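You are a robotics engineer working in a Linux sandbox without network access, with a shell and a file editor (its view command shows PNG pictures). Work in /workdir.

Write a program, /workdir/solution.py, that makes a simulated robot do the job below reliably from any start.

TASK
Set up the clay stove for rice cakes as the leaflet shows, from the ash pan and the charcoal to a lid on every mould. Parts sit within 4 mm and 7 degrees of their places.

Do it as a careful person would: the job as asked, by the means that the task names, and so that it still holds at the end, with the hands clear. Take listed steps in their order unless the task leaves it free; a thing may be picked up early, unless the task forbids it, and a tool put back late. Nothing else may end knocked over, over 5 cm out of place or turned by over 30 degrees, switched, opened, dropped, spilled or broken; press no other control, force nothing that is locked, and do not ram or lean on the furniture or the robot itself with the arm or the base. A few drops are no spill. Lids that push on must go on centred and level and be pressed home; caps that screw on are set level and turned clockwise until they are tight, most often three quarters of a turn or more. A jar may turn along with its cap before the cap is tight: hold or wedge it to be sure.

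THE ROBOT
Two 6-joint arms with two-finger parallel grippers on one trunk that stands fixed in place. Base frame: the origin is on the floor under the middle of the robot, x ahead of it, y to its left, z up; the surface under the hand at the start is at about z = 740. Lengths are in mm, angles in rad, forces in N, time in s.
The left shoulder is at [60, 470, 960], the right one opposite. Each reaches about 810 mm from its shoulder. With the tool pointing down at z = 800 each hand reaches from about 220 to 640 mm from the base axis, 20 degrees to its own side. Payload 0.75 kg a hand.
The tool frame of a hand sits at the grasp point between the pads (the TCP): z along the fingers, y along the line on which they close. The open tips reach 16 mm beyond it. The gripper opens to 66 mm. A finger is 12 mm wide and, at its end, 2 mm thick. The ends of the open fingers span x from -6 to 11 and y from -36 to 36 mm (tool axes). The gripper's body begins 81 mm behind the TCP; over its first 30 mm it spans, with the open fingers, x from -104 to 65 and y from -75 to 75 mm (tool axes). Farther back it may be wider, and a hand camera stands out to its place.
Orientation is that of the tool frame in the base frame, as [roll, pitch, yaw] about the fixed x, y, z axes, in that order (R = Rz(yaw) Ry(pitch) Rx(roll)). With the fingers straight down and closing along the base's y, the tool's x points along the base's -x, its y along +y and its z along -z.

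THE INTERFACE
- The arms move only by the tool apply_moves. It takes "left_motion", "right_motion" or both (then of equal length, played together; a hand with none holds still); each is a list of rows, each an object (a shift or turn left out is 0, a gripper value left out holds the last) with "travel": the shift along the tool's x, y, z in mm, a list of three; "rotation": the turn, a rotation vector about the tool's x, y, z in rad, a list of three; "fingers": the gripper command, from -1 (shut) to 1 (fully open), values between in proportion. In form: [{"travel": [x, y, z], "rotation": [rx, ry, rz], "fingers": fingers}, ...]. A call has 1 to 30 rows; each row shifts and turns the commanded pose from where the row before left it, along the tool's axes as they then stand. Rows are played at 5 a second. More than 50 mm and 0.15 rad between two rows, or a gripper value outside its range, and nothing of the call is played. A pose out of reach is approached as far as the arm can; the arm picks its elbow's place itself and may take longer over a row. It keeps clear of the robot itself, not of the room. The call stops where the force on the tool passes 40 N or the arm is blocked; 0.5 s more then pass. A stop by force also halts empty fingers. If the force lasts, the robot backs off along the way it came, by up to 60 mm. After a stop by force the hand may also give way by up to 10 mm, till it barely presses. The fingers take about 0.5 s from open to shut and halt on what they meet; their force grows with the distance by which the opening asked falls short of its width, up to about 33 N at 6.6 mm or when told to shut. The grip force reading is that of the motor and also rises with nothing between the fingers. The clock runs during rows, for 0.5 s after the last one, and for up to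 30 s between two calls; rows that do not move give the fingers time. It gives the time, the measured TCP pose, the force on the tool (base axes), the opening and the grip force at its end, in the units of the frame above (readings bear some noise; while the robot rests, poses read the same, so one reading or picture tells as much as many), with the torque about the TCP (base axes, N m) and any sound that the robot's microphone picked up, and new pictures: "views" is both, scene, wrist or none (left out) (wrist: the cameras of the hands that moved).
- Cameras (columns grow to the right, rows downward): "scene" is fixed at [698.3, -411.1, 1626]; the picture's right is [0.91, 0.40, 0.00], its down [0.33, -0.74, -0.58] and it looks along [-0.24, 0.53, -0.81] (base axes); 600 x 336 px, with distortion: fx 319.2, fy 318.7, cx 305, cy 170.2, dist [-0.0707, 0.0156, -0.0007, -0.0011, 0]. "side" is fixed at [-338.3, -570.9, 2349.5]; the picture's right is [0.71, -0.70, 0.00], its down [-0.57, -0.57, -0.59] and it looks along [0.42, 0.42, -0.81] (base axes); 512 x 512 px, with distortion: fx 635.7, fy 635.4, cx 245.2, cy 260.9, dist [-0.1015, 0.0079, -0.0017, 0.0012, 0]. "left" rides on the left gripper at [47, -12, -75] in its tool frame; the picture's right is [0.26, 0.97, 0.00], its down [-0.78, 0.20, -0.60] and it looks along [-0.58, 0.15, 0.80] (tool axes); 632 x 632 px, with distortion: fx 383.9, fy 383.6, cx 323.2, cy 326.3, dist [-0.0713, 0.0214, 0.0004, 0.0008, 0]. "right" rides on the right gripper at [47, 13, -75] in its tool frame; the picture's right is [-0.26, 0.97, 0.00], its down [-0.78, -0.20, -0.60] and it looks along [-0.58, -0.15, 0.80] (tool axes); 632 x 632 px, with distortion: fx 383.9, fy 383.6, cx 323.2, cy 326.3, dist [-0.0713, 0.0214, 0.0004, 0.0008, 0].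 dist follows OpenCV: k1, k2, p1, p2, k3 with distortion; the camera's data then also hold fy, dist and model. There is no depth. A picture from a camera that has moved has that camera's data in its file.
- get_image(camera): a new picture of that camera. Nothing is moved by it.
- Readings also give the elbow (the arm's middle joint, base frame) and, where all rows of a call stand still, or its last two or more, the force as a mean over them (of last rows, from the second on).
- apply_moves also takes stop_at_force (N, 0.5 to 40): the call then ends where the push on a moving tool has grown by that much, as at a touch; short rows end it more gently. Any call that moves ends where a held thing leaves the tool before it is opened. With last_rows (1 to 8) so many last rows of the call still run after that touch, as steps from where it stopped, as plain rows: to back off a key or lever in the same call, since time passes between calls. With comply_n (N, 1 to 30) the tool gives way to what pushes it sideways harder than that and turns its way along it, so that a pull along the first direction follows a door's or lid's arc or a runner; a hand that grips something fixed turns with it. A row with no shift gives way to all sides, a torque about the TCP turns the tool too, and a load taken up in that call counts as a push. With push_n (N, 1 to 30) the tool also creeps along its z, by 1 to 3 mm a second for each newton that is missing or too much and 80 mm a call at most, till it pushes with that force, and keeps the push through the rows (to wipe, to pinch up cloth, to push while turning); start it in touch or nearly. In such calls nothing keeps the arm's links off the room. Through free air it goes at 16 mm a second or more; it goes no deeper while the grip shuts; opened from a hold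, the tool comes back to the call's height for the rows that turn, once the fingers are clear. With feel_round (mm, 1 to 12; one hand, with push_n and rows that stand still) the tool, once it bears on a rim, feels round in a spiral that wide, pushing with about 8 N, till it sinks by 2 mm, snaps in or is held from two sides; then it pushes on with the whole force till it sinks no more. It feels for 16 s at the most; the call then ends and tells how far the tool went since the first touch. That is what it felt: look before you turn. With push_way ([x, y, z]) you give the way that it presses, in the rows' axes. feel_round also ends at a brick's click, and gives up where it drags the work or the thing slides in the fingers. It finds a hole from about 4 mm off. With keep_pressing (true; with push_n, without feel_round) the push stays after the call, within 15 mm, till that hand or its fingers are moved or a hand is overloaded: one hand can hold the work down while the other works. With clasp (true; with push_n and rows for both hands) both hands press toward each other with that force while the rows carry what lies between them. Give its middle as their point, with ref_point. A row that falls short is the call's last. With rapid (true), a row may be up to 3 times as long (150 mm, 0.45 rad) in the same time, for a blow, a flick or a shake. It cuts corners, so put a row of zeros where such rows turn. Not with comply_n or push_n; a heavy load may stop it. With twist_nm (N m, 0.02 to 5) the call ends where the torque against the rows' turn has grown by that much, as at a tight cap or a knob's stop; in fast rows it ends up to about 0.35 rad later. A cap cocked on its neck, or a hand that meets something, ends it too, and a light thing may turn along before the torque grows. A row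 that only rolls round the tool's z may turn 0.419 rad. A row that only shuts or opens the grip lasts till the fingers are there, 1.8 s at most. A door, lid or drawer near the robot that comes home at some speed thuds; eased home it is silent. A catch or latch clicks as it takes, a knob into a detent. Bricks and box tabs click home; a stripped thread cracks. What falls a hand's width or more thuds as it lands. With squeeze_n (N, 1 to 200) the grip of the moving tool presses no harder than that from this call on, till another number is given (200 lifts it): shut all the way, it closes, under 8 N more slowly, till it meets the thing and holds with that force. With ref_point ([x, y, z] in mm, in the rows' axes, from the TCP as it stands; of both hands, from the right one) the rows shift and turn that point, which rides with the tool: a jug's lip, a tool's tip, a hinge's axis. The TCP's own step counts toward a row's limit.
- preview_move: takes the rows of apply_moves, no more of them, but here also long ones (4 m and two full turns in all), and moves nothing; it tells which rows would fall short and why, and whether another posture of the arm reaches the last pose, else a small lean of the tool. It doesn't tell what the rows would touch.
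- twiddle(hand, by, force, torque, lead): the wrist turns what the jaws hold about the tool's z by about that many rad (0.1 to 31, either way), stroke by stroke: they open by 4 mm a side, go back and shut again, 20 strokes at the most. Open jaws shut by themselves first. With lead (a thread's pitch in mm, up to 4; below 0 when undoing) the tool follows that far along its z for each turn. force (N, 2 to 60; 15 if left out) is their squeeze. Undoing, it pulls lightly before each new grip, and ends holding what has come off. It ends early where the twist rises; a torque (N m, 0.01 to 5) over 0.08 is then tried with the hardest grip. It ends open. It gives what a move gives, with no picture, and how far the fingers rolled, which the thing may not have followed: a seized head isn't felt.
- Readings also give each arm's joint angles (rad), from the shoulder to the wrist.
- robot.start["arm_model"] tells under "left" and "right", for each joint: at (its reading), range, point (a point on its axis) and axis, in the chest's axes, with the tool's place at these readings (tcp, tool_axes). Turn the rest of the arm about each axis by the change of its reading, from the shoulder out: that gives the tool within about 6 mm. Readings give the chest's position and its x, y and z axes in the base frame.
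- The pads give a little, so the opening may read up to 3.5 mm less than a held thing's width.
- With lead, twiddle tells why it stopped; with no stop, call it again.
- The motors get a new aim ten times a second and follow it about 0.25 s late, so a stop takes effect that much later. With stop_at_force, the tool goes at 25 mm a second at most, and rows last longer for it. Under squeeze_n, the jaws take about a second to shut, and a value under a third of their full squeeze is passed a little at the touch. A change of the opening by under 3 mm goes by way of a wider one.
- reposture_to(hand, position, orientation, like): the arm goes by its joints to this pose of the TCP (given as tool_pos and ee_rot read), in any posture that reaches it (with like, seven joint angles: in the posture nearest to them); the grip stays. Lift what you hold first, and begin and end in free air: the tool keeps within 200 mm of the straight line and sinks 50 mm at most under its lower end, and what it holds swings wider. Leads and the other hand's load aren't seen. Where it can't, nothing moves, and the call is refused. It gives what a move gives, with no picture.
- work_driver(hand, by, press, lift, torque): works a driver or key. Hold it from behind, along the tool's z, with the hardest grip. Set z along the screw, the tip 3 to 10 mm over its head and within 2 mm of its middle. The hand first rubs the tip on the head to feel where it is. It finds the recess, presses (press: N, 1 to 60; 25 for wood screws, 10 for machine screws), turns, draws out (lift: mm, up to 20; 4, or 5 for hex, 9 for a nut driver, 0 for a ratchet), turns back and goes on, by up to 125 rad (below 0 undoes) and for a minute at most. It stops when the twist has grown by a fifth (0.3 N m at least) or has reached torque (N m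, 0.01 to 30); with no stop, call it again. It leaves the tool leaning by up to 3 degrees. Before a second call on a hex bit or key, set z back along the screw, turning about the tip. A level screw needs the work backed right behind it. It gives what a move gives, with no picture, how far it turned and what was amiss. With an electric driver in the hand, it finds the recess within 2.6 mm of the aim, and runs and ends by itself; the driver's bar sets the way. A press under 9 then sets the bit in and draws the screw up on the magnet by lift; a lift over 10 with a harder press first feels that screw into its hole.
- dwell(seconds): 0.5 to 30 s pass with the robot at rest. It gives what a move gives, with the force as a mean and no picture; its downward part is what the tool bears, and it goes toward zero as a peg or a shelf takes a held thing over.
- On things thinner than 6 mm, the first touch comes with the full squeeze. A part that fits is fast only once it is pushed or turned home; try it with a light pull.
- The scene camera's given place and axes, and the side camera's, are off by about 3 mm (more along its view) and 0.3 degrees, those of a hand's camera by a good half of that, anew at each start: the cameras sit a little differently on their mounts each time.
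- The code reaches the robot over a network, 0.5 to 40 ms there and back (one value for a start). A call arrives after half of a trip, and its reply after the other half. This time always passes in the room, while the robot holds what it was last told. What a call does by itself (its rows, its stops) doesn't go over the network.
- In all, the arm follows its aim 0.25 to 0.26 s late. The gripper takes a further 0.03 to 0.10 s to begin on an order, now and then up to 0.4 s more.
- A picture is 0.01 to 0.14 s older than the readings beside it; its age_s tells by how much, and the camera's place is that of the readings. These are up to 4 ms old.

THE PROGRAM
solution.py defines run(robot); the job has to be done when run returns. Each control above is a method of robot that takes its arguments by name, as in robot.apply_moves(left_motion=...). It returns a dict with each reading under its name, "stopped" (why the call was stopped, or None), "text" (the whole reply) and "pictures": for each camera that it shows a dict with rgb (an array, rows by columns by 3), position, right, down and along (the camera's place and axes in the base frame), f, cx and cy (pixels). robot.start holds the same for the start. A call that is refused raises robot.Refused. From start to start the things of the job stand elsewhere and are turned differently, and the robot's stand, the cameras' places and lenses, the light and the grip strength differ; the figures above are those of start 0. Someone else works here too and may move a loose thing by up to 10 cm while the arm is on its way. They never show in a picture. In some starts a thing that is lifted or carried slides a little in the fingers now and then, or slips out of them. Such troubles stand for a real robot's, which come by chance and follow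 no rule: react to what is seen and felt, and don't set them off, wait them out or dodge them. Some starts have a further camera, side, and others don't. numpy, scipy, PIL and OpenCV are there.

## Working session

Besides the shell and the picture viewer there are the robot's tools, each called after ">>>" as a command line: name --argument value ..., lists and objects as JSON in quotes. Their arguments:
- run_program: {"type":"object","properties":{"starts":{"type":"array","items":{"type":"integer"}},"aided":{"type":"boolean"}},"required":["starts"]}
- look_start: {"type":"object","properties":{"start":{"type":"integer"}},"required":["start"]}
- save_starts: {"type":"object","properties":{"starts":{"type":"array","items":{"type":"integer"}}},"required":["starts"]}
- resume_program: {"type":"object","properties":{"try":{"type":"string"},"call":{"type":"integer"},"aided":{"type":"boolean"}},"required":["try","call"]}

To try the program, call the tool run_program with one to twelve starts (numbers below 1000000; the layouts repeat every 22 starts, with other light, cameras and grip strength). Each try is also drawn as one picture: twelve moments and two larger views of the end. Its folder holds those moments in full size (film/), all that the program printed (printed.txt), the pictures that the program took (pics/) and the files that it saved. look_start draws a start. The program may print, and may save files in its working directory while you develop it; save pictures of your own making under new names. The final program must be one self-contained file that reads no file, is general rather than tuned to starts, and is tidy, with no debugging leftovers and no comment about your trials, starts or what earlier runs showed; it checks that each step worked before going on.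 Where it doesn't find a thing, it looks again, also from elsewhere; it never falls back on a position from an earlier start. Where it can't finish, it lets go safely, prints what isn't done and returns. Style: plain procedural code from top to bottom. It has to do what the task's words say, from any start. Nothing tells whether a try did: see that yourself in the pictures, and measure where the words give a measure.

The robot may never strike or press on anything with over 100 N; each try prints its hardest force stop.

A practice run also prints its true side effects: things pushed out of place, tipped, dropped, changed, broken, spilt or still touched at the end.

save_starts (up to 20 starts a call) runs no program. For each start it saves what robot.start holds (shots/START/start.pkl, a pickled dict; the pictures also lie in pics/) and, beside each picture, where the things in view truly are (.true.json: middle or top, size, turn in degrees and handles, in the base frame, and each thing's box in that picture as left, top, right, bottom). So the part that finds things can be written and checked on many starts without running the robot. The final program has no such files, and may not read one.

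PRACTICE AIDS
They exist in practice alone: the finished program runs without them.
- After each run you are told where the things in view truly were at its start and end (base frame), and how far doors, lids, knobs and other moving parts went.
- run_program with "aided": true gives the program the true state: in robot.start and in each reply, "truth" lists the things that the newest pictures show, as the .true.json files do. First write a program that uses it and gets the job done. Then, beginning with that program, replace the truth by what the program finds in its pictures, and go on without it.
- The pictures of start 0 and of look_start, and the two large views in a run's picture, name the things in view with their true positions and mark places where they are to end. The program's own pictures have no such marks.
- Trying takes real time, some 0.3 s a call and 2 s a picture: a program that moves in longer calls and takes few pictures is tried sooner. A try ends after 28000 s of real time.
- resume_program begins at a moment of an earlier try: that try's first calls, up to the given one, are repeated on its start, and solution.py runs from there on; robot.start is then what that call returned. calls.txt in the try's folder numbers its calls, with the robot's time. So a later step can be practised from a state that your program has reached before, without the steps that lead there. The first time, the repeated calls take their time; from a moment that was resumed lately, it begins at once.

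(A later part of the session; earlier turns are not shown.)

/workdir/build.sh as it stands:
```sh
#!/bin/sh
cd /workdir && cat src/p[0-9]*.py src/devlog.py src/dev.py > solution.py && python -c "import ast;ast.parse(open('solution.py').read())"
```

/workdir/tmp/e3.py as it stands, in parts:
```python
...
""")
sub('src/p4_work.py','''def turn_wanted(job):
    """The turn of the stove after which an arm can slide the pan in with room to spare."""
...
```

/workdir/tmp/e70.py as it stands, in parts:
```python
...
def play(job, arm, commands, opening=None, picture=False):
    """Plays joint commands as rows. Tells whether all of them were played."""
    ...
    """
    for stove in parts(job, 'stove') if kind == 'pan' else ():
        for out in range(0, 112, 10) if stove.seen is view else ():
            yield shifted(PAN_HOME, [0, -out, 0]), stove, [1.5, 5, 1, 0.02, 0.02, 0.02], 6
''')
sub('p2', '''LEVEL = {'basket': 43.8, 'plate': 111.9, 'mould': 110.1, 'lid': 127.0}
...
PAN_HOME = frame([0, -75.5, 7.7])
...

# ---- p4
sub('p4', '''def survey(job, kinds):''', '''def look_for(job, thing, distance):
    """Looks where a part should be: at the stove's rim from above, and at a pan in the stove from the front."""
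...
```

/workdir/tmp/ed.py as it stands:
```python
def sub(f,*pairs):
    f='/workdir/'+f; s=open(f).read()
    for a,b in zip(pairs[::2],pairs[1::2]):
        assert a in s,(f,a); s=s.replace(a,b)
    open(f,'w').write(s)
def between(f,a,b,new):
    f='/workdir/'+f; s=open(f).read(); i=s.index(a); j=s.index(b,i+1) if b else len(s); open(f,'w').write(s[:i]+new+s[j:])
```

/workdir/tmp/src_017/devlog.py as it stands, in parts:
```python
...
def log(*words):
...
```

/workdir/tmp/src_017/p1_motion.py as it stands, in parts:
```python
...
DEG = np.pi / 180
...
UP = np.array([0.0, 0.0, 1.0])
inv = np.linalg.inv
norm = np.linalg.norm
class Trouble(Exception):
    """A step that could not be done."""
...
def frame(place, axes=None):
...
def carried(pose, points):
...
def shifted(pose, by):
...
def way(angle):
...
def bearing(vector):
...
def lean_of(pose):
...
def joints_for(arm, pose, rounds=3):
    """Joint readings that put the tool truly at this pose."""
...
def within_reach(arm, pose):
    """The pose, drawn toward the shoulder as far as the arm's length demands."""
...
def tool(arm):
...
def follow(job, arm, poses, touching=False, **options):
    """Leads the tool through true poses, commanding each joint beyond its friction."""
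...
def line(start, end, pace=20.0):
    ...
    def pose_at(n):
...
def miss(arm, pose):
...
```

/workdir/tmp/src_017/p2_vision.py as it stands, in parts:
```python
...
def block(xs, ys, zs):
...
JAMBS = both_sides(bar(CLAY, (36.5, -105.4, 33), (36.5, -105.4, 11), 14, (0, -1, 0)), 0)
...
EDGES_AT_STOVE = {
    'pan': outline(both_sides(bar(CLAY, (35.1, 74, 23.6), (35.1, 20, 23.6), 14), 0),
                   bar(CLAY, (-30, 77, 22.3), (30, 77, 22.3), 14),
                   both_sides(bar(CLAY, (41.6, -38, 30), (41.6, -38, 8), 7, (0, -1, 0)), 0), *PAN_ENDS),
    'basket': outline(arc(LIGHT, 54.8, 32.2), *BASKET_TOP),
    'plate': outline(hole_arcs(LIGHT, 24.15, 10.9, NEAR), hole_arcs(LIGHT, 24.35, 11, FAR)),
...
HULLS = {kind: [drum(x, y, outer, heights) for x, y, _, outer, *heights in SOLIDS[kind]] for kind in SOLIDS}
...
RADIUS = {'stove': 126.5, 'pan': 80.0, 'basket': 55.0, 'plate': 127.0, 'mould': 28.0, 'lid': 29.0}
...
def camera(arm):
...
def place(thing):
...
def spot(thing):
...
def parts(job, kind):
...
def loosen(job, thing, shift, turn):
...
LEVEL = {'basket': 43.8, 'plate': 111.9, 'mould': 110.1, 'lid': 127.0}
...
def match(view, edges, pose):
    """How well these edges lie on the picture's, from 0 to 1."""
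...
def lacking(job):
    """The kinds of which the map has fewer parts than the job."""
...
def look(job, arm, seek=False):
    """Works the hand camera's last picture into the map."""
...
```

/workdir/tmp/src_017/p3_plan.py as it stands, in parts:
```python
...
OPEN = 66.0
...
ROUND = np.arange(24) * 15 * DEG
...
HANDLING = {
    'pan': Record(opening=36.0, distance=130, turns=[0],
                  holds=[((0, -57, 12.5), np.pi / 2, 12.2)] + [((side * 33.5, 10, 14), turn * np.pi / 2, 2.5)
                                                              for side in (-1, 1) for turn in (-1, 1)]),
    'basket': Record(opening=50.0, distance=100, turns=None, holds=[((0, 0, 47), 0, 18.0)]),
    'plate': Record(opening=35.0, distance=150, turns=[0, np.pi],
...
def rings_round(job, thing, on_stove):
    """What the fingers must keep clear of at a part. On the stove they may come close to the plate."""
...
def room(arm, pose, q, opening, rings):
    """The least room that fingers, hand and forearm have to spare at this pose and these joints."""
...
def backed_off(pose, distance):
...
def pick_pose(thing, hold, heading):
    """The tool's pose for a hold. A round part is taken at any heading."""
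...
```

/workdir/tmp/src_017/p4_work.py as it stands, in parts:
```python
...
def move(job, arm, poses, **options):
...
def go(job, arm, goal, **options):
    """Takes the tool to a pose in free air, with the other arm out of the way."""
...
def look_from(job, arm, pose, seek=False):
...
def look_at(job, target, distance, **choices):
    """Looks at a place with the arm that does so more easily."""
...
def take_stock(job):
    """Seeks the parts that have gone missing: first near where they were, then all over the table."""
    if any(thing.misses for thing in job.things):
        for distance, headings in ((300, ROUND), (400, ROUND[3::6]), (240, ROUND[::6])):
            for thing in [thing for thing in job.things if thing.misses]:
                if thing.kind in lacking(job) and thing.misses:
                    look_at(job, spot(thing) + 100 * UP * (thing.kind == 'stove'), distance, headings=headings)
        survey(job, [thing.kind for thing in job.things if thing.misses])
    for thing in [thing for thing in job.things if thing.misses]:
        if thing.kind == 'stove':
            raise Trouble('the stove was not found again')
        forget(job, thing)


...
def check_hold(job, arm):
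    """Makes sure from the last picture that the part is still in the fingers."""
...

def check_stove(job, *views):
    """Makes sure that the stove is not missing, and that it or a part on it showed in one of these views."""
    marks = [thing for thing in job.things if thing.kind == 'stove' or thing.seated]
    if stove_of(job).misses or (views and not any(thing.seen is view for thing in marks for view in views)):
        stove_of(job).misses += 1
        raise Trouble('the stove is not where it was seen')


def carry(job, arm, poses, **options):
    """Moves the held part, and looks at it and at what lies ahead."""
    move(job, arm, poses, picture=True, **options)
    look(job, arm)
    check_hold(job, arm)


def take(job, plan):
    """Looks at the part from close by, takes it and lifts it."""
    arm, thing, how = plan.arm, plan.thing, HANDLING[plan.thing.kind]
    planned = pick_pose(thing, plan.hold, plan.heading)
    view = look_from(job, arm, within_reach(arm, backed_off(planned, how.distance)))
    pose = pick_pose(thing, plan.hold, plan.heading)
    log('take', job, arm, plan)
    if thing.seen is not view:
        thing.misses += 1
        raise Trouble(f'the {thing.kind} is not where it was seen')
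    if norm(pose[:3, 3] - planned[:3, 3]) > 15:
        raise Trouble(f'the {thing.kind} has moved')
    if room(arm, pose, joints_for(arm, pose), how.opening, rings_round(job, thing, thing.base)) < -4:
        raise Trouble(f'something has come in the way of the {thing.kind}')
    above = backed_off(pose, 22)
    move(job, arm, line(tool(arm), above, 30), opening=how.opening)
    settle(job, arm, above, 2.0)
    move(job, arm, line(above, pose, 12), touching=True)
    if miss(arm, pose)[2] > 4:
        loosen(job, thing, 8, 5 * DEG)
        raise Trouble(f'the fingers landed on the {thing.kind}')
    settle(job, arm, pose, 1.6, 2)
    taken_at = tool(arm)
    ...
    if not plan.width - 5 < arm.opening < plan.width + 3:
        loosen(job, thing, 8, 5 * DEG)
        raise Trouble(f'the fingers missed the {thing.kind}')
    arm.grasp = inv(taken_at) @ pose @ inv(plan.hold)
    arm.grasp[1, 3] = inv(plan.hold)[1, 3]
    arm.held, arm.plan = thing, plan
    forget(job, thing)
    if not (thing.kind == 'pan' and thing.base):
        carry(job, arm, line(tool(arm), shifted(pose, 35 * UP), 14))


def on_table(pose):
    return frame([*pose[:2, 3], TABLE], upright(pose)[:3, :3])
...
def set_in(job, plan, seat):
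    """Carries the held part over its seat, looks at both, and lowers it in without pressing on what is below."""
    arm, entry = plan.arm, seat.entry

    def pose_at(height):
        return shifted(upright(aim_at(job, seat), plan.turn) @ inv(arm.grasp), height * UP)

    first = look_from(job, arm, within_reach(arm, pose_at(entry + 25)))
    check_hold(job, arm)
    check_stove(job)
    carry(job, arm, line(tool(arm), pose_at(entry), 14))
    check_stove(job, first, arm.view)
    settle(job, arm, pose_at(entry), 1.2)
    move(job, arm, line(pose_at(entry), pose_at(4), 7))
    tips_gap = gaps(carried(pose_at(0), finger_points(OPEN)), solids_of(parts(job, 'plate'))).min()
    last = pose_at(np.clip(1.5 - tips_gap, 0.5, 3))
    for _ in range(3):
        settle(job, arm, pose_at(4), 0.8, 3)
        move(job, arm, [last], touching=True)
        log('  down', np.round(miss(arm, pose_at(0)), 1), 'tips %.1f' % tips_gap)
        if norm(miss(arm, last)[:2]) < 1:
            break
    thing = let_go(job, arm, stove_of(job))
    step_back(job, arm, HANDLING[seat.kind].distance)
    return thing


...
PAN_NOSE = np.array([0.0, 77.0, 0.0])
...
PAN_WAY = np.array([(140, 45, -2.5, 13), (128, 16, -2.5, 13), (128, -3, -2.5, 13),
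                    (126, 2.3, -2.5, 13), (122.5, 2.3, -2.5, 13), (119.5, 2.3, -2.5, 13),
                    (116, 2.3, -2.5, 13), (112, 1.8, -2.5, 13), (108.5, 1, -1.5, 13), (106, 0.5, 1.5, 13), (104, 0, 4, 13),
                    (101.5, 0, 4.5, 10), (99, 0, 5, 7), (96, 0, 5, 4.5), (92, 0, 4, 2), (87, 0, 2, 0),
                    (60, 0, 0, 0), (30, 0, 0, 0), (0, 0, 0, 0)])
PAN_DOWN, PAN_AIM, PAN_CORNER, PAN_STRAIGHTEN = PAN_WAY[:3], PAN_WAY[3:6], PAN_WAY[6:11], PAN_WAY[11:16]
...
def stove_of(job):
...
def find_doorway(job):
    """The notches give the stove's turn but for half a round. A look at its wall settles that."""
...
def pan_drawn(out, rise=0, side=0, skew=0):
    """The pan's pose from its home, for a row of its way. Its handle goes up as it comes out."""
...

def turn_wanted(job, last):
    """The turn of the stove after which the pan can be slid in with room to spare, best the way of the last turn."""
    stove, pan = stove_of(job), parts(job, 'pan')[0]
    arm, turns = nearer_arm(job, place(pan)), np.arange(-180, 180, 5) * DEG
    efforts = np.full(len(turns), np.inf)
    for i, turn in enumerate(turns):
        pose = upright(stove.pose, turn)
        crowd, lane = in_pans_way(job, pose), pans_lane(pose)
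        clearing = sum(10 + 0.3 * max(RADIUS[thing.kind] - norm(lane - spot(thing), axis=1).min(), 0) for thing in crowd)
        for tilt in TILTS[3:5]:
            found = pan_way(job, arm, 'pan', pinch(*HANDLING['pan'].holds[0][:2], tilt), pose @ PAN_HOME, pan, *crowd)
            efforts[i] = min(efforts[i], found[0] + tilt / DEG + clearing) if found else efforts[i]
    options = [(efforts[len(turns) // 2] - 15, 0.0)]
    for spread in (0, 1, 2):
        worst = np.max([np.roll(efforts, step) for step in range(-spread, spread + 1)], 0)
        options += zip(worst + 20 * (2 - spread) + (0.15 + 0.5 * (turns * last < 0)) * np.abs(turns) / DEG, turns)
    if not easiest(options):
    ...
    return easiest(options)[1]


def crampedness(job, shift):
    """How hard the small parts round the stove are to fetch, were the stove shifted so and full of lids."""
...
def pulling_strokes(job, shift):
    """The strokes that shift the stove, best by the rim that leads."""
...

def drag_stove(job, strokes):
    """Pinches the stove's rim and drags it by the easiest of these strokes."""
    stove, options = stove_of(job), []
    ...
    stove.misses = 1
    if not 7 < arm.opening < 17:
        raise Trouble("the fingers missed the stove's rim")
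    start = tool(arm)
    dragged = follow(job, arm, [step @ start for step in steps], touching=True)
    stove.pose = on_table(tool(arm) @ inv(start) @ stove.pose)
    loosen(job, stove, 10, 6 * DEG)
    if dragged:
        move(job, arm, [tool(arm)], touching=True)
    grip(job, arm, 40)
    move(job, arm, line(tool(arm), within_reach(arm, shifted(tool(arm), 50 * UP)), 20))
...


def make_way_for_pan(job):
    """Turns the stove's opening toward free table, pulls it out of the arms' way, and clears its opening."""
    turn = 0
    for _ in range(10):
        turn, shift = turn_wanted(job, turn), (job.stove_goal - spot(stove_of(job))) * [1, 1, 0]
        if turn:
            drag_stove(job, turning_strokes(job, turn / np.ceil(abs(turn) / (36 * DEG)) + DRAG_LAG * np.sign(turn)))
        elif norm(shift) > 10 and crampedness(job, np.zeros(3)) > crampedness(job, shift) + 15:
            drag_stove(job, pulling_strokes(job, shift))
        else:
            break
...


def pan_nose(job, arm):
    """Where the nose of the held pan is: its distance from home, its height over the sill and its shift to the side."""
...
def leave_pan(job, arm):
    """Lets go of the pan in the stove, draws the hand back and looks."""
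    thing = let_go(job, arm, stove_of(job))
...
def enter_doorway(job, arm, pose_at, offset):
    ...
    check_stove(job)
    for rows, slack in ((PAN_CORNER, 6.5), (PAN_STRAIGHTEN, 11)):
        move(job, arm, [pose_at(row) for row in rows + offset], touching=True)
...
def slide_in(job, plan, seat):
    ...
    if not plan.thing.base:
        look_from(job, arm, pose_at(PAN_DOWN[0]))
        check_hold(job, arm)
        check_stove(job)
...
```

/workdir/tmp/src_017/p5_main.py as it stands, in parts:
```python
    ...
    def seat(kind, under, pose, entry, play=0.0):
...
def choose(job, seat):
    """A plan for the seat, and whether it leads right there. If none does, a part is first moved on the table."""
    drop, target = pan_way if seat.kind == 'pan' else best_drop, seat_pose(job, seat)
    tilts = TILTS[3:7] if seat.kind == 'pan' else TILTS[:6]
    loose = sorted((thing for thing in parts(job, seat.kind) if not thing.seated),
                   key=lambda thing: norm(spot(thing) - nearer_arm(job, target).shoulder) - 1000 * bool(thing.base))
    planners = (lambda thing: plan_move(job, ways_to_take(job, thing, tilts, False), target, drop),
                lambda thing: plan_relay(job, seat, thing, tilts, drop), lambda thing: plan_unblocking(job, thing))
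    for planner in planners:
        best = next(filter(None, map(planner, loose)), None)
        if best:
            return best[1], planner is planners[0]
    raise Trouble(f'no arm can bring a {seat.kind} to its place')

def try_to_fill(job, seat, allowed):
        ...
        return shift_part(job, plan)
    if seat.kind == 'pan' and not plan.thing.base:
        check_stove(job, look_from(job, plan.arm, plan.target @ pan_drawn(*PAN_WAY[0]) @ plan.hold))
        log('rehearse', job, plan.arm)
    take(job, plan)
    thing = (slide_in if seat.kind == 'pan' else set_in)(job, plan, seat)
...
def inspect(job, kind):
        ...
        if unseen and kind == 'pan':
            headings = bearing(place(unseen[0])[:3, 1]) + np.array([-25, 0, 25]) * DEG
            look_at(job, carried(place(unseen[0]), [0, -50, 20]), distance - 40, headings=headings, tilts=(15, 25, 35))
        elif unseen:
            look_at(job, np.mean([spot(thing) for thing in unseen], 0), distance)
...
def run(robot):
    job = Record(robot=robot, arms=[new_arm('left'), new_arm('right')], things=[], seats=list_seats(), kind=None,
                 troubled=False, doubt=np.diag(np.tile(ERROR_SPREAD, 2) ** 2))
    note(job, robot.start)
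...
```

```bash
cd /workdir/tmp && cat >> ed.py <<'EOF'
import glob as _g
_sub,_between=sub,between
def _path(f): return f if '/' in f else 'src/'+_g.glob(f'/workdir/src/{f}_*.py')[0].split('/')[-1]
def sub(f,*p): _sub(_path(f),*p)
def between(f,*p): _between(_path(f),*p)
EOF
python - <<'EOF'
s=open('e70.py').read()
s=s[:s.index("# ---- p4")]
s=s.replace('''    for stove in parts(job, 'stove') if kind == 'pan' else ():
        for out in range(0, 112, 10) if stove.seen is view else ():
            yield shifted(PAN_HOME, [0, -out, 0]), stove, [1.5, 5, 1, 0.02, 0.02, 0.02], 6
''','''    stove = next((thing for thing in parts(job, 'stove') if thing.seen is view and kind == job.kind), None)
    if stove and kind == 'pan':
        seen_from = inv(camera(view.arm)) @ stove.pose
        depths = [shifted(PAN_HOME, [0, -out, 0]) for out in range(0, 112, 2)]
        yield max(depths, key=lambda pose: match(view, EDGES_AT_STOVE[kind], seen_from @ pose)), stove, [1.5, 4, 2, 0.04, 0.02, 0.02], 5
''')
s+='''
sub('p2', """        near = [other for other in job.things
                if norm(spot(other)[:2] - pose[:2, 3]) < 0.7 * max(RADIUS[other.kind], RADIUS[kind])]
""", """        points = carried(pose, [(0, 0, 0), PAN_NOSE] if kind == 'pan' else [(0, 0, 0)])
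        near = [other for other in job.things
                if norm((points - spot(other))[:, :2], axis=1).min() < 0.7 * max(RADIUS[other.kind], RADIUS[kind])]
""", """    for stove in parts(job, 'stove') if kind == job.kind and kind in LEVEL else ():
        for point in block(*[np.arange(-96, 97, 32)] * 2, [LEVEL[kind]]):
            to_eye = camera(view.arm)[:3, 3] - carried(stove.pose, point)
            if stove.seen is view and norm(point[:2]) + RADIUS[kind] < 140 and to_eye[2] > 0.6 * norm(to_eye):
                yield frame(point), stove, [20, 20, 6, 0.12, 0.12, 0.1], 18
""", """    for point in block(*[np.arange(-96, 97, 32)] * 2, [LEVEL[kind]]) if stove and kind in LEVEL else ():
        to_eye = camera(view.arm)[:3, 3] - carried(stove.pose, point)
        if norm(point[:2]) + RADIUS[kind] < 140 and to_eye[2] > 0.6 * norm(to_eye):
            yield frame(point), stove, [20, 20, 6, 0.12, 0.12, 0.1], 18
""", "PAN_HOME = frame([0, -75.5, 7.7])\\n", "PAN_HOME = frame([0, -75.5, 7.7])\\nPAN_NOSE = np.array([0.0, 77.0, 0.0])\\n")
sub('p4', "PAN_NOSE = np.array([0.0, 77.0, 0.0])\\n\\n", "")
'''
open('e70.py','w').write(s)
EOF
python e70.py && cat > e71.py <<'EOF'
from ed import *
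sub('p4', '''def survey(job, kinds):''', '''def look_for(job, thing, distance, headings=ROUND):
    """Looks where a part should be. A pan in the stove shows only from the front."""
    if thing.kind == 'pan' and thing.base:
        headings = bearing(place(thing)[:3, 1]) + np.array([-25, 0, 25]) * DEG
        look_at(job, carried(place(thing), [0, -50, 20]), 0.8 * distance, headings=headings, tilts=(15, 25, 35))
    else:
        look_at(job, spot(thing) + 100 * UP * (thing.kind == 'stove'), distance, headings=headings)


def survey(job, kinds):''',
'''            for thing in [thing for thing in job.things if thing.misses]:
                if thing.kind in lacking(job) and thing.misses:
                    look_at(job, spot(thing) + 100 * UP * (thing.kind == 'stove'), distance, headings=headings)
''', '''            for thing in sorted(job.things, key=lambda thing: thing.kind != 'stove'):
                if thing.misses and thing.kind in lacking(job):
                    look_for(job, thing, distance, headings)
''')
between('p4', 'def take(job, plan):', '    above = backed_off(pose, 22)', '''def check_pick(job, plan, planned):
    """Makes sure from the last picture that the part can be taken as planned, and gives the tool's pose for that."""
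    arm, thing = plan.arm, plan.thing
    view = look(job, arm)
    pose = pick_pose(thing, plan.hold, plan.heading)
    log('take', job, arm, plan)
    if thing.seen is not view:
        thing.misses += 1
        raise Trouble(f'the {thing.kind} is not where it was seen')
    if norm(pose[:3, 3] - planned[:3, 3]) > 15:
        raise Trouble(f'the {thing.kind} has moved')
    if room(arm, pose, joints_for(arm, pose), HANDLING[thing.kind].opening, rings_round(job, thing, thing.base)) + arm.daring < -4:
        raise Trouble(f'something has come in the way of the {thing.kind}')
    return pose


def lift_off(job, arm, pose):
    """Lifts the part that has been gripped at this pose. From under the stove's flaring wall it is first drawn out."""
    axis = spot(stove_of(job))[:2]
    hull = carried(pose @ arm.grasp, np.vstack(HULLS[arm.held.kind]))
    tucked = 0 if arm.held.base else 130 - norm(hull[:, :2] - axis, axis=1).min()
    if tucked > 0:
        pose = shifted(pose, tucked * way(bearing(hull[:, :2].mean(0) - axis)) + 4 * UP)
        move(job, arm, line(tool(arm), pose, 10), touching=True)
    carry(job, arm, line(tool(arm), shifted(pose, 35 * UP), 14))


def take(job, plan):
    """Looks at the part from close by, takes it and lifts it."""
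    arm, thing, how = plan.arm, plan.thing, HANDLING[plan.thing.kind]
    pose = pick_pose(thing, plan.hold, plan.heading)
    go(job, arm, within_reach(arm, backed_off(pose, how.distance)), picture=True, opening=OPEN)
    pose = check_pick(job, plan, pose)
    if how.distance > 70:
        move(job, arm, line(tool(arm), backed_off(pose, 50), 30), picture=True)
        pose = check_pick(job, plan, pose)
''')
sub('p4', '''        carry(job, arm, line(tool(arm), shifted(pose, 35 * UP), 14))


def on_table''', '''        lift_off(job, arm, pose)


def on_table''',
'''def check_stove(job, *views):''', '''def check_level(job, arm):
    """Makes sure that the held part has not swung so far that the hand would hit something on setting it level."""
    check_hold(job, arm)
    if lean_of(arm.plan.hold @ arm.grasp) > 11 * DEG:
        raise Trouble(f'the {arm.held.kind} has swung in the fingers')


def check_stove(job, *views):''',
'''pose_at(entry + 25)))
    check_hold(job, arm)''', '''pose_at(entry + 25)))
    check_level(job, arm)''',
'''pose_at(PAN_DOWN[0]))
        check_hold(job, arm)''', '''pose_at(PAN_DOWN[0]))
        check_level(job, arm)''',
'''def turn_wanted(job, last):''', '''def turn_wanted(job):''',
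"(turns * last < 0)", "(turns * job.last_turn < 0)",
"if not 7 < arm.opening < 17:", "if not 7 < arm.opening < 30:",
'''    dragged = follow(job, arm, [step @ start for step in steps], touching=True)
    stove.pose = on_table(tool(arm) @ inv(start) @ stove.pose)
    loosen(job, stove, 10, 6 * DEG)
    if dragged:
        move(job, arm, [tool(arm)], touching=True)
''', '''    end = steps[-1] @ start
    if follow(job, arm, [step @ start for step in steps], touching=True) and insist:
        follow(job, arm, line(end, shifted(end, -miss(arm, end) * [1, 1, 0]), 8), touching=True)
    stove.pose = on_table(tool(arm) @ inv(start) @ stove.pose)
    loosen(job, stove, 10, 6 * DEG)
    play(job, arm, [resting_command(arm)])
''',
'''def drag_stove(job, strokes):
    """Pinches the stove's rim and drags it by the easiest of these strokes."""''',
'''def drag_stove(job, strokes, insist=False):
    """Pinches the stove's rim and drags it by the easiest of these strokes. To insist is to add what the soft arm gave."""''',
'''    turn = 0
    for _ in range(10):
        turn, shift = turn_wanted(job, turn), (job.stove_goal - spot(stove_of(job))) * [1, 1, 0]
        if turn:
''', '''    for _ in range(10):
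        turn, shift = turn_wanted(job), (job.stove_goal - spot(stove_of(job))) * [1, 1, 0]
        if turn:
            job.last_turn = turn
''',
'''        elif norm(shift) > 10 and crampedness(job, np.zeros(3)) > crampedness(job, shift) + 15:
            drag_stove(job, pulling_strokes(job, shift))
''', '''        elif job.pulls < 3 and norm(shift) > 10 and crampedness(job, np.zeros(3)) > crampedness(job, shift) + 15:
            job.pulls += 1
            drag_stove(job, pulling_strokes(job, shift), insist=True)
''',
'''def pan_nose(job, arm):''', '''def check_doorway(job, plan):
    """Looks from where the hand will hold the pan, and makes sure that the jambs are where the map has them."""
    check_stove(job, look_from(job, plan.arm, plan.target @ pan_drawn(*PAN_WAY[0]) @ plan.hold))
    log('rehearse', job, plan.arm)
    stove = stove_of(job)
    jambs = stove.found.on_edge[np.isin(stove.found.edges[:, 0], JAMBS[:, 0])]
    if jambs.sum() < 0.4 * len(jambs):
        loosen(job, stove, 3, 8 * DEG)
        stove.misses = 1
        take_stock(job)
        find_doorway(job)
        raise Trouble("the stove's opening is not where it was seen")
    if norm(carried(stove.pose, PAN_HOME[:3, 3]) - plan.target[:3, 3]) > 15:
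        raise Trouble('the stove has moved')


def pan_nose(job, arm):''',
'''    """Lets go of the pan in the stove, draws the hand back and looks."""''',
'''    """Lets go of the pan in the stove, draws the hand back and looks. The pan's place counts only if the stove shows too."""''',
'''    look(job, arm)
    return thing


def enter_doorway''', '''    view = look(job, arm)
    if stove_of(job).seen is not view:
        stove_of(job).misses, thing.seen = 1, None
    return thing


def enter_doorway''',
"(PAN_STRAIGHTEN, 11)", "(PAN_STRAIGHTEN, 7)")
sub('p5', '''    if seat.kind == 'pan' and not plan.thing.base:
        check_stove(job, look_from(job, plan.arm, plan.target @ pan_drawn(*PAN_WAY[0]) @ plan.hold))
        log('rehearse', job, plan.arm)
''', '''    if seat.kind == 'pan' and not plan.thing.base:
        check_doorway(job, plan)
''', '''    """A plan for the seat, and whether it leads right there. If none does, a part is first moved on the table."""
''', '''    """A plan for the seat, and whether it leads right there.

    If none does, a part is first moved on the table. Only where that fails too are the margins round the hand cut.
    """
''', '''    for planner in planners:
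        best = next(filter(None, map(planner, loose)), None)
        if best:
            return best[1], planner is planners[0]
''', '''    for daring in (0, 4, 9):
        for arm in job.arms:
            arm.daring = daring
        for planner in planners:
            best = next(filter(None, map(planner, loose)), None)
            if best:
                return best[1], planner is planners[0]
''', '''            headings = bearing(place(unseen[0])[:3, 1]) + np.array([-25, 0, 25]) * DEG
            look_at(job, carried(place(unseen[0]), [0, -50, 20]), distance - 40, headings=headings, tilts=(15, 25, 35))
''', '''            look_for(job, unseen[0], distance)
''', "troubled=False, doubt=", "troubled=False, last_turn=0.0, pulls=0, doubt=")
EOF
python e71.py && cd .. && ./build.sh && cat tmp/fakeall.sh && (cd tmp && ./fakeall.sh 2>&1 | tail -25)
```

```text
#!/bin/sh
cd /workdir; python -c "import sys; sys.path.insert(0,'tmp'); import off"; echo ${@:-$(seq 0 21)} | OMP_NUM_THREADS=1 xargs -P 2 -n 1 python tmp/fake.py 2>&1 | stdbuf -oL cut -c1-250
            ^^^^^^^^^^^^^^^^^^^
AttributeError: 'types.SimpleNamespace' object has no attribute 'on_edge'

18 t 70 cpu 4 moved [-0. 42.] door -179 in 0 drags 0 | L0  
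    ~~~~~~~~~~~~~^^^^^^^^^^^
  File "/workdir/tmp/prog.py", line 1692, in check_doorway
    jambs = stove.found.on_edge[np.isin(stove.found.edges[:, 0], JAMBS[:, 0])]
            ^^^^^^^^^^^^^^^^^^^
AttributeError: 'types.SimpleNamespace' object has no attribute 'on_edge'

19 t 85 cpu 5 moved [26. 41.] door 115 in 0 drags -35 -25 | L0 L0  
    ~~~~~~~~~~~~~^^^^^^^^^^^
  File "/workdir/tmp/prog.py", line 1692, in check_doorway
    jambs = stove.found.on_edge[np.isin(stove.found.edges[:, 0], JAMBS[:, 0])]
            ^^^^^^^^^^^^^^^^^^^
AttributeError: 'types.SimpleNamespace' object has no attribute 'on_edge'

20 t 134 cpu 7 moved [ 6. 34.] door 106 in 0 drags -25 -22 -30 | L0 L0 L0 L0  
    ~~~~~~~~~~~~~^^^^^^^^^^^
  File "/workdir/tmp/prog.py", line 1692, in check_doorway
    jambs = stove.found.on_edge[np.isin(stove.found.edges[:, 0], JAMBS[:, 0])]
            ^^^^^^^^^^^^^^^^^^^
AttributeError: 'types.SimpleNamespace' object has no attribute 'on_edge'

21 t 130 cpu 8 moved [-17.  18.] door 105 in 0 drags -35 -20 -20 0 | L0 L0 L36 L36  
```

```bash
cd /workdir && cat tmp/fakelib.py tmp/fake.py | head -130
```

```text
# kinematic dry run with true state instead of pictures
import sys; sys.path.insert(0,'/workdir/tmp')
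from off import *
import off, traceback
G=off.__dict__
def truth_of(s):
    T={}
    for f in glob.glob(f'/workdir/shots/{s}/pics/*.true.json')+glob.glob(f'/workdir/shots/{s}/*.true.json'):
        d=json.load(open(f)); d=d if isinstance(d,list) else d.get('things',d)
        for t in d: T[(t['name'],tuple(t['centre']))]=t
    W=[Record(kind=KIND[t['name']],pose=frame([*t['centre'][:2],TABLE],rot_z(t['yaw']*DEG)),base=None,by=None) for t in T.values() if t['name'] in KIND]
    rng=np.random.default_rng(s)
    for k in ('mould','lid'):
        while sum(w.kind==k for w in W)<7:
            st=[w for w in W if w.kind=='stove'][0].pose[:3,3]; p=np.array([rng.uniform(250,450),st[1]-rng.uniform(100,500),TABLE])
            if all(norm(w.pose[:3,3]-p)>RADIUS[w.kind]+50 for w in W): W.append(Record(kind=k,pose=frame(p),base=None,by=None))
    return W
class Fake:
    class Refused(Exception): pass
    def __init__(s,n):
        s.start=pickle.load(open(f'/workdir/shots/{n}/start.pkl','rb')); s.W=truth_of(n); s.arms={k:new_arm(k) for k in('left','right')}; job=Record(arms=list(s.arms.values())); note(job,s.start)
        s.T={k:read_pose(job,a) for k,a in s.arms.items()}; s.open={k:66. for k in s.T}; s.clock=0; s.calls=0; s.pics=0; s.trail=[]; s.cpu=time.process_time()
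    def reply(s):
        r=dict(stopped=None,text='',clock=s.clock,pictures={}); s.calls+=1
        for k,a in s.arms.items():
            q=ideal_joints(a,s.T[k]); r[k+'_joint angles']=np.insert(q*JOINT_SIGNS[k],2,0); r[k+'_opening']=s.open[k]; r[k+'_tool_pos']=s.T[k][:3,3]; r[k+'_ee_rot']=Rotation.from_matrix(s.T[k][:3,:3]).as_euler('xyz'); r[k+'_force']=np.zeros(3)
        return r
    def reposture_to(s,hand,position,orientation,like): s.T[hand]=frame(position,Rotation.from_euler('xyz',orientation).as_matrix()); s.clock+=.8; return s.reply()
    def apply_moves(s,views='none',**kw):
        s.clock+=.5; s.pics+=views=='wrist'
        for k,a in s.arms.items():
            for w in kw.get(k+'_motion',[]):
                s.T[k]=s.T[k]@nudge(np.r_[w.get('travel',[0,0,0]),w.get('rotation',[0,0,0])]); s.clock+=.2; s.trail.append((k,s.T[k]))
                q=ideal_joints(a,s.T[k])
                if joint_room(q)<-.03: s.limits.append(f'LIMIT {k} {np.round(q,2)}')
                for t in s.W:
                    if t.by==k: t.pose=s.T[k]@t.grasp
                if 'fingers' in w:
                    s.open[k]=33*(w['fingers']+1); s.clock+=.4*(len(w)==1); pad=carried(s.T[k],PAD)
                    for t in s.W:
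                        if t.by==k:
                            t.by=None
                            if t.kind=='stove': t.pose=frame([*t.pose[:2,3],TABLE],upright(t.pose)[:3,:3])
                            home=[w for w in s.W if w.kind=='stove'][0].pose@PAN_HOME
                            if t.kind=='pan' and norm((home-t.pose)[:3,3])<8: t.pose=home
                        elif s.open[k]<1:
                            p=carried(inv(t.pose),pad)
                            if (abs(norm(p[:2])-120)<4 and abs(p[2]-118)<4) if t.kind=='stove' else min(norm(p-h[0]) for h in HANDLING[t.kind].holds)<5:
                                if t.kind in('mould','lid','basket'): t.pose=frame(t.pose[:3,3],rot_z(bearing(s.T[k][:3,1])-np.pi/2))
                                t.by=k; t.grasp=inv(s.T[k])@t.pose; s.open[k]=13 if t.kind=='stove' else min(HANDLING[t.kind].holds,key=lambda h:norm(p-h[0]))[2]
        return s.reply()
def fake_look(job,arm,seek=False):
    seek=True
    view=arm.view=Record(arm=arm); W=job.robot.W; C=inv(camera(arm))
    for w in W:
        if w.by: continue
        p=carried(C,w.pose[:3,3]+[0,0,100*(w.kind=='stove')]); vis=p[2]>0 and norm(p)<560 and np.abs(p[:2]/p[2]).max()<.8+RADIUS[w.kind]/p[2]*.5
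        if not vis: continue
        c=[t for t in parts(job,w.kind) if norm(spot(t)-w.pose[:3,3])<25]
        if not c and not seek: continue
        t=c[0] if c else remember(job,w.kind,w.pose,np.ones(6))
        t.pose=inv(place(t.base))@w.pose if t.base else w.pose.copy(); t.seen=view; t.sightings+=1; t.misses=0; t.found=Record(support=1,surprise=0)
    if arm.held: arm.held.seen=view; arm.held.found=Record(support=1); arm.grasp=[w for w in W if w.by==arm.name][0].grasp.copy()
    return view
real_view=take_view
G['look']=fake_look; G['match']=lambda view,edges,pose:0.9*(pose[:3,1]@(inv(camera(view.arm))@[w for w in R.W if w.kind=='stove'][0].pose)[:3,1]>0); G['in_sight']=lambda v,e,p:np.ones(len(e),bool)
G['LAG_GUESS'][:]=0; G['DRAG_LAG']=0; G['learn_lag']=lambda *a:None
quiet='-v' not in sys.argv
LINES=[]
if quiet: G['_emit']=LINES.append

def job_of(n):
    W=truth_of(n); job=fresh()
    for w in W: remember(job,w.kind,w.pose,np.ones(6),None,1)
    job.stove_home=spot(stove_of(job)).copy(); job.field=cv2.convexHull(np.float32([spot(t)[:2] for t in job.things])); return job
import sys; sys.path.insert(0,'/workdir/tmp')
from fakelib import *
import fakelib, collections
SAID=[]
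def say(*w):
    if 'set up' in str(w[0]): return
    SAID.append(' '.join(map(str,w))); fakelib.JOB=JOBS[-1]
    pickle.dump([(t.kind,place(t),t.seated) for t in JOBS[-1].things],open(f'/workdir/tmp/stuck{n}.pkl','wb')); raise SystemError(SAID[-1]+' '+str([np.round(spot(t)[:2]).tolist() for t in JOBS[-1].things if not t.seated and t.kind in SAID[-1]]))
G['print']=say; JOBS=[]; su=G['set_up']; G['set_up']=lambda job:(JOBS.append(job),su(job))
for n in [int(a) for a in sys.argv[1:] if a[0]!='-'] or range(22):
    LINES.clear(); SAID.clear(); R=fakelib.R=Fake(n); st=[w for w in R.W if w.kind=='stove'][0]; p0=st.pose.copy(); R.limits=[]
    try: run(R)
    except Trouble as e: SAID.append('END '+str(e))
    except SystemError as e: SAID[:]=[str(e)]
    except Exception: print(''.join(traceback.format_exc().splitlines(True)[-5:]))
    print(n,'t',int(R.clock),'cpu',int(time.process_time()-R.cpu),'moved',np.round((st.pose-p0)[:2,3]),'door',int(bearing(-st.pose[:3,1])/DEG),'in',sum(norm((w.pose-st.pose)[:2,3])<100 for w in R.W)-1,'drags',' '.join([l.split()[1][:-2] for l in LINES if l.startswith('drag')][:9]),'|',' '.join([l.split()[1]+l.split()[2][1:] for l in LINES if l.startswith('take')][:30]),dict(collections.Counter(SAID)) or '',R.limits[:1] or '',flush=True)
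    pickle.dump(R.trail,open(f'/workdir/tmp/trail{n}.pkl','wb'))
```

```bash
cd /workdir && grep -n "Record(support" tmp/fakelib.py && cat tmp/fakeall.sh && wc -l src/*.py
```

```text
62:        t.pose=inv(place(t.base))@w.pose if t.base else w.pose.copy(); t.seen=view; t.sightings+=1; t.misses=0; t.found=Record(support=1,surprise=0)
63:    if arm.held: arm.held.seen=view; arm.held.found=Record(support=1); arm.grasp=[w for w in W if w.by==arm.name][0].grasp.copy()
#!/bin/sh
cd /workdir; python -c "import sys; sys.path.insert(0,'tmp'); import off"; echo ${@:-$(seq 0 21)} | OMP_NUM_THREADS=1 xargs -P 2 -n 1 python tmp/fake.py 2>&1 | stdbuf -oL cut -c1-250
   44 src/dev.py
   17 src/devlog.py
  340 src/p1_motion.py
  609 src/p2_vision.py
  248 src/p3_plan.py
  573 src/p4_work.py
  237 src/p5_main.py
 2068 total
```

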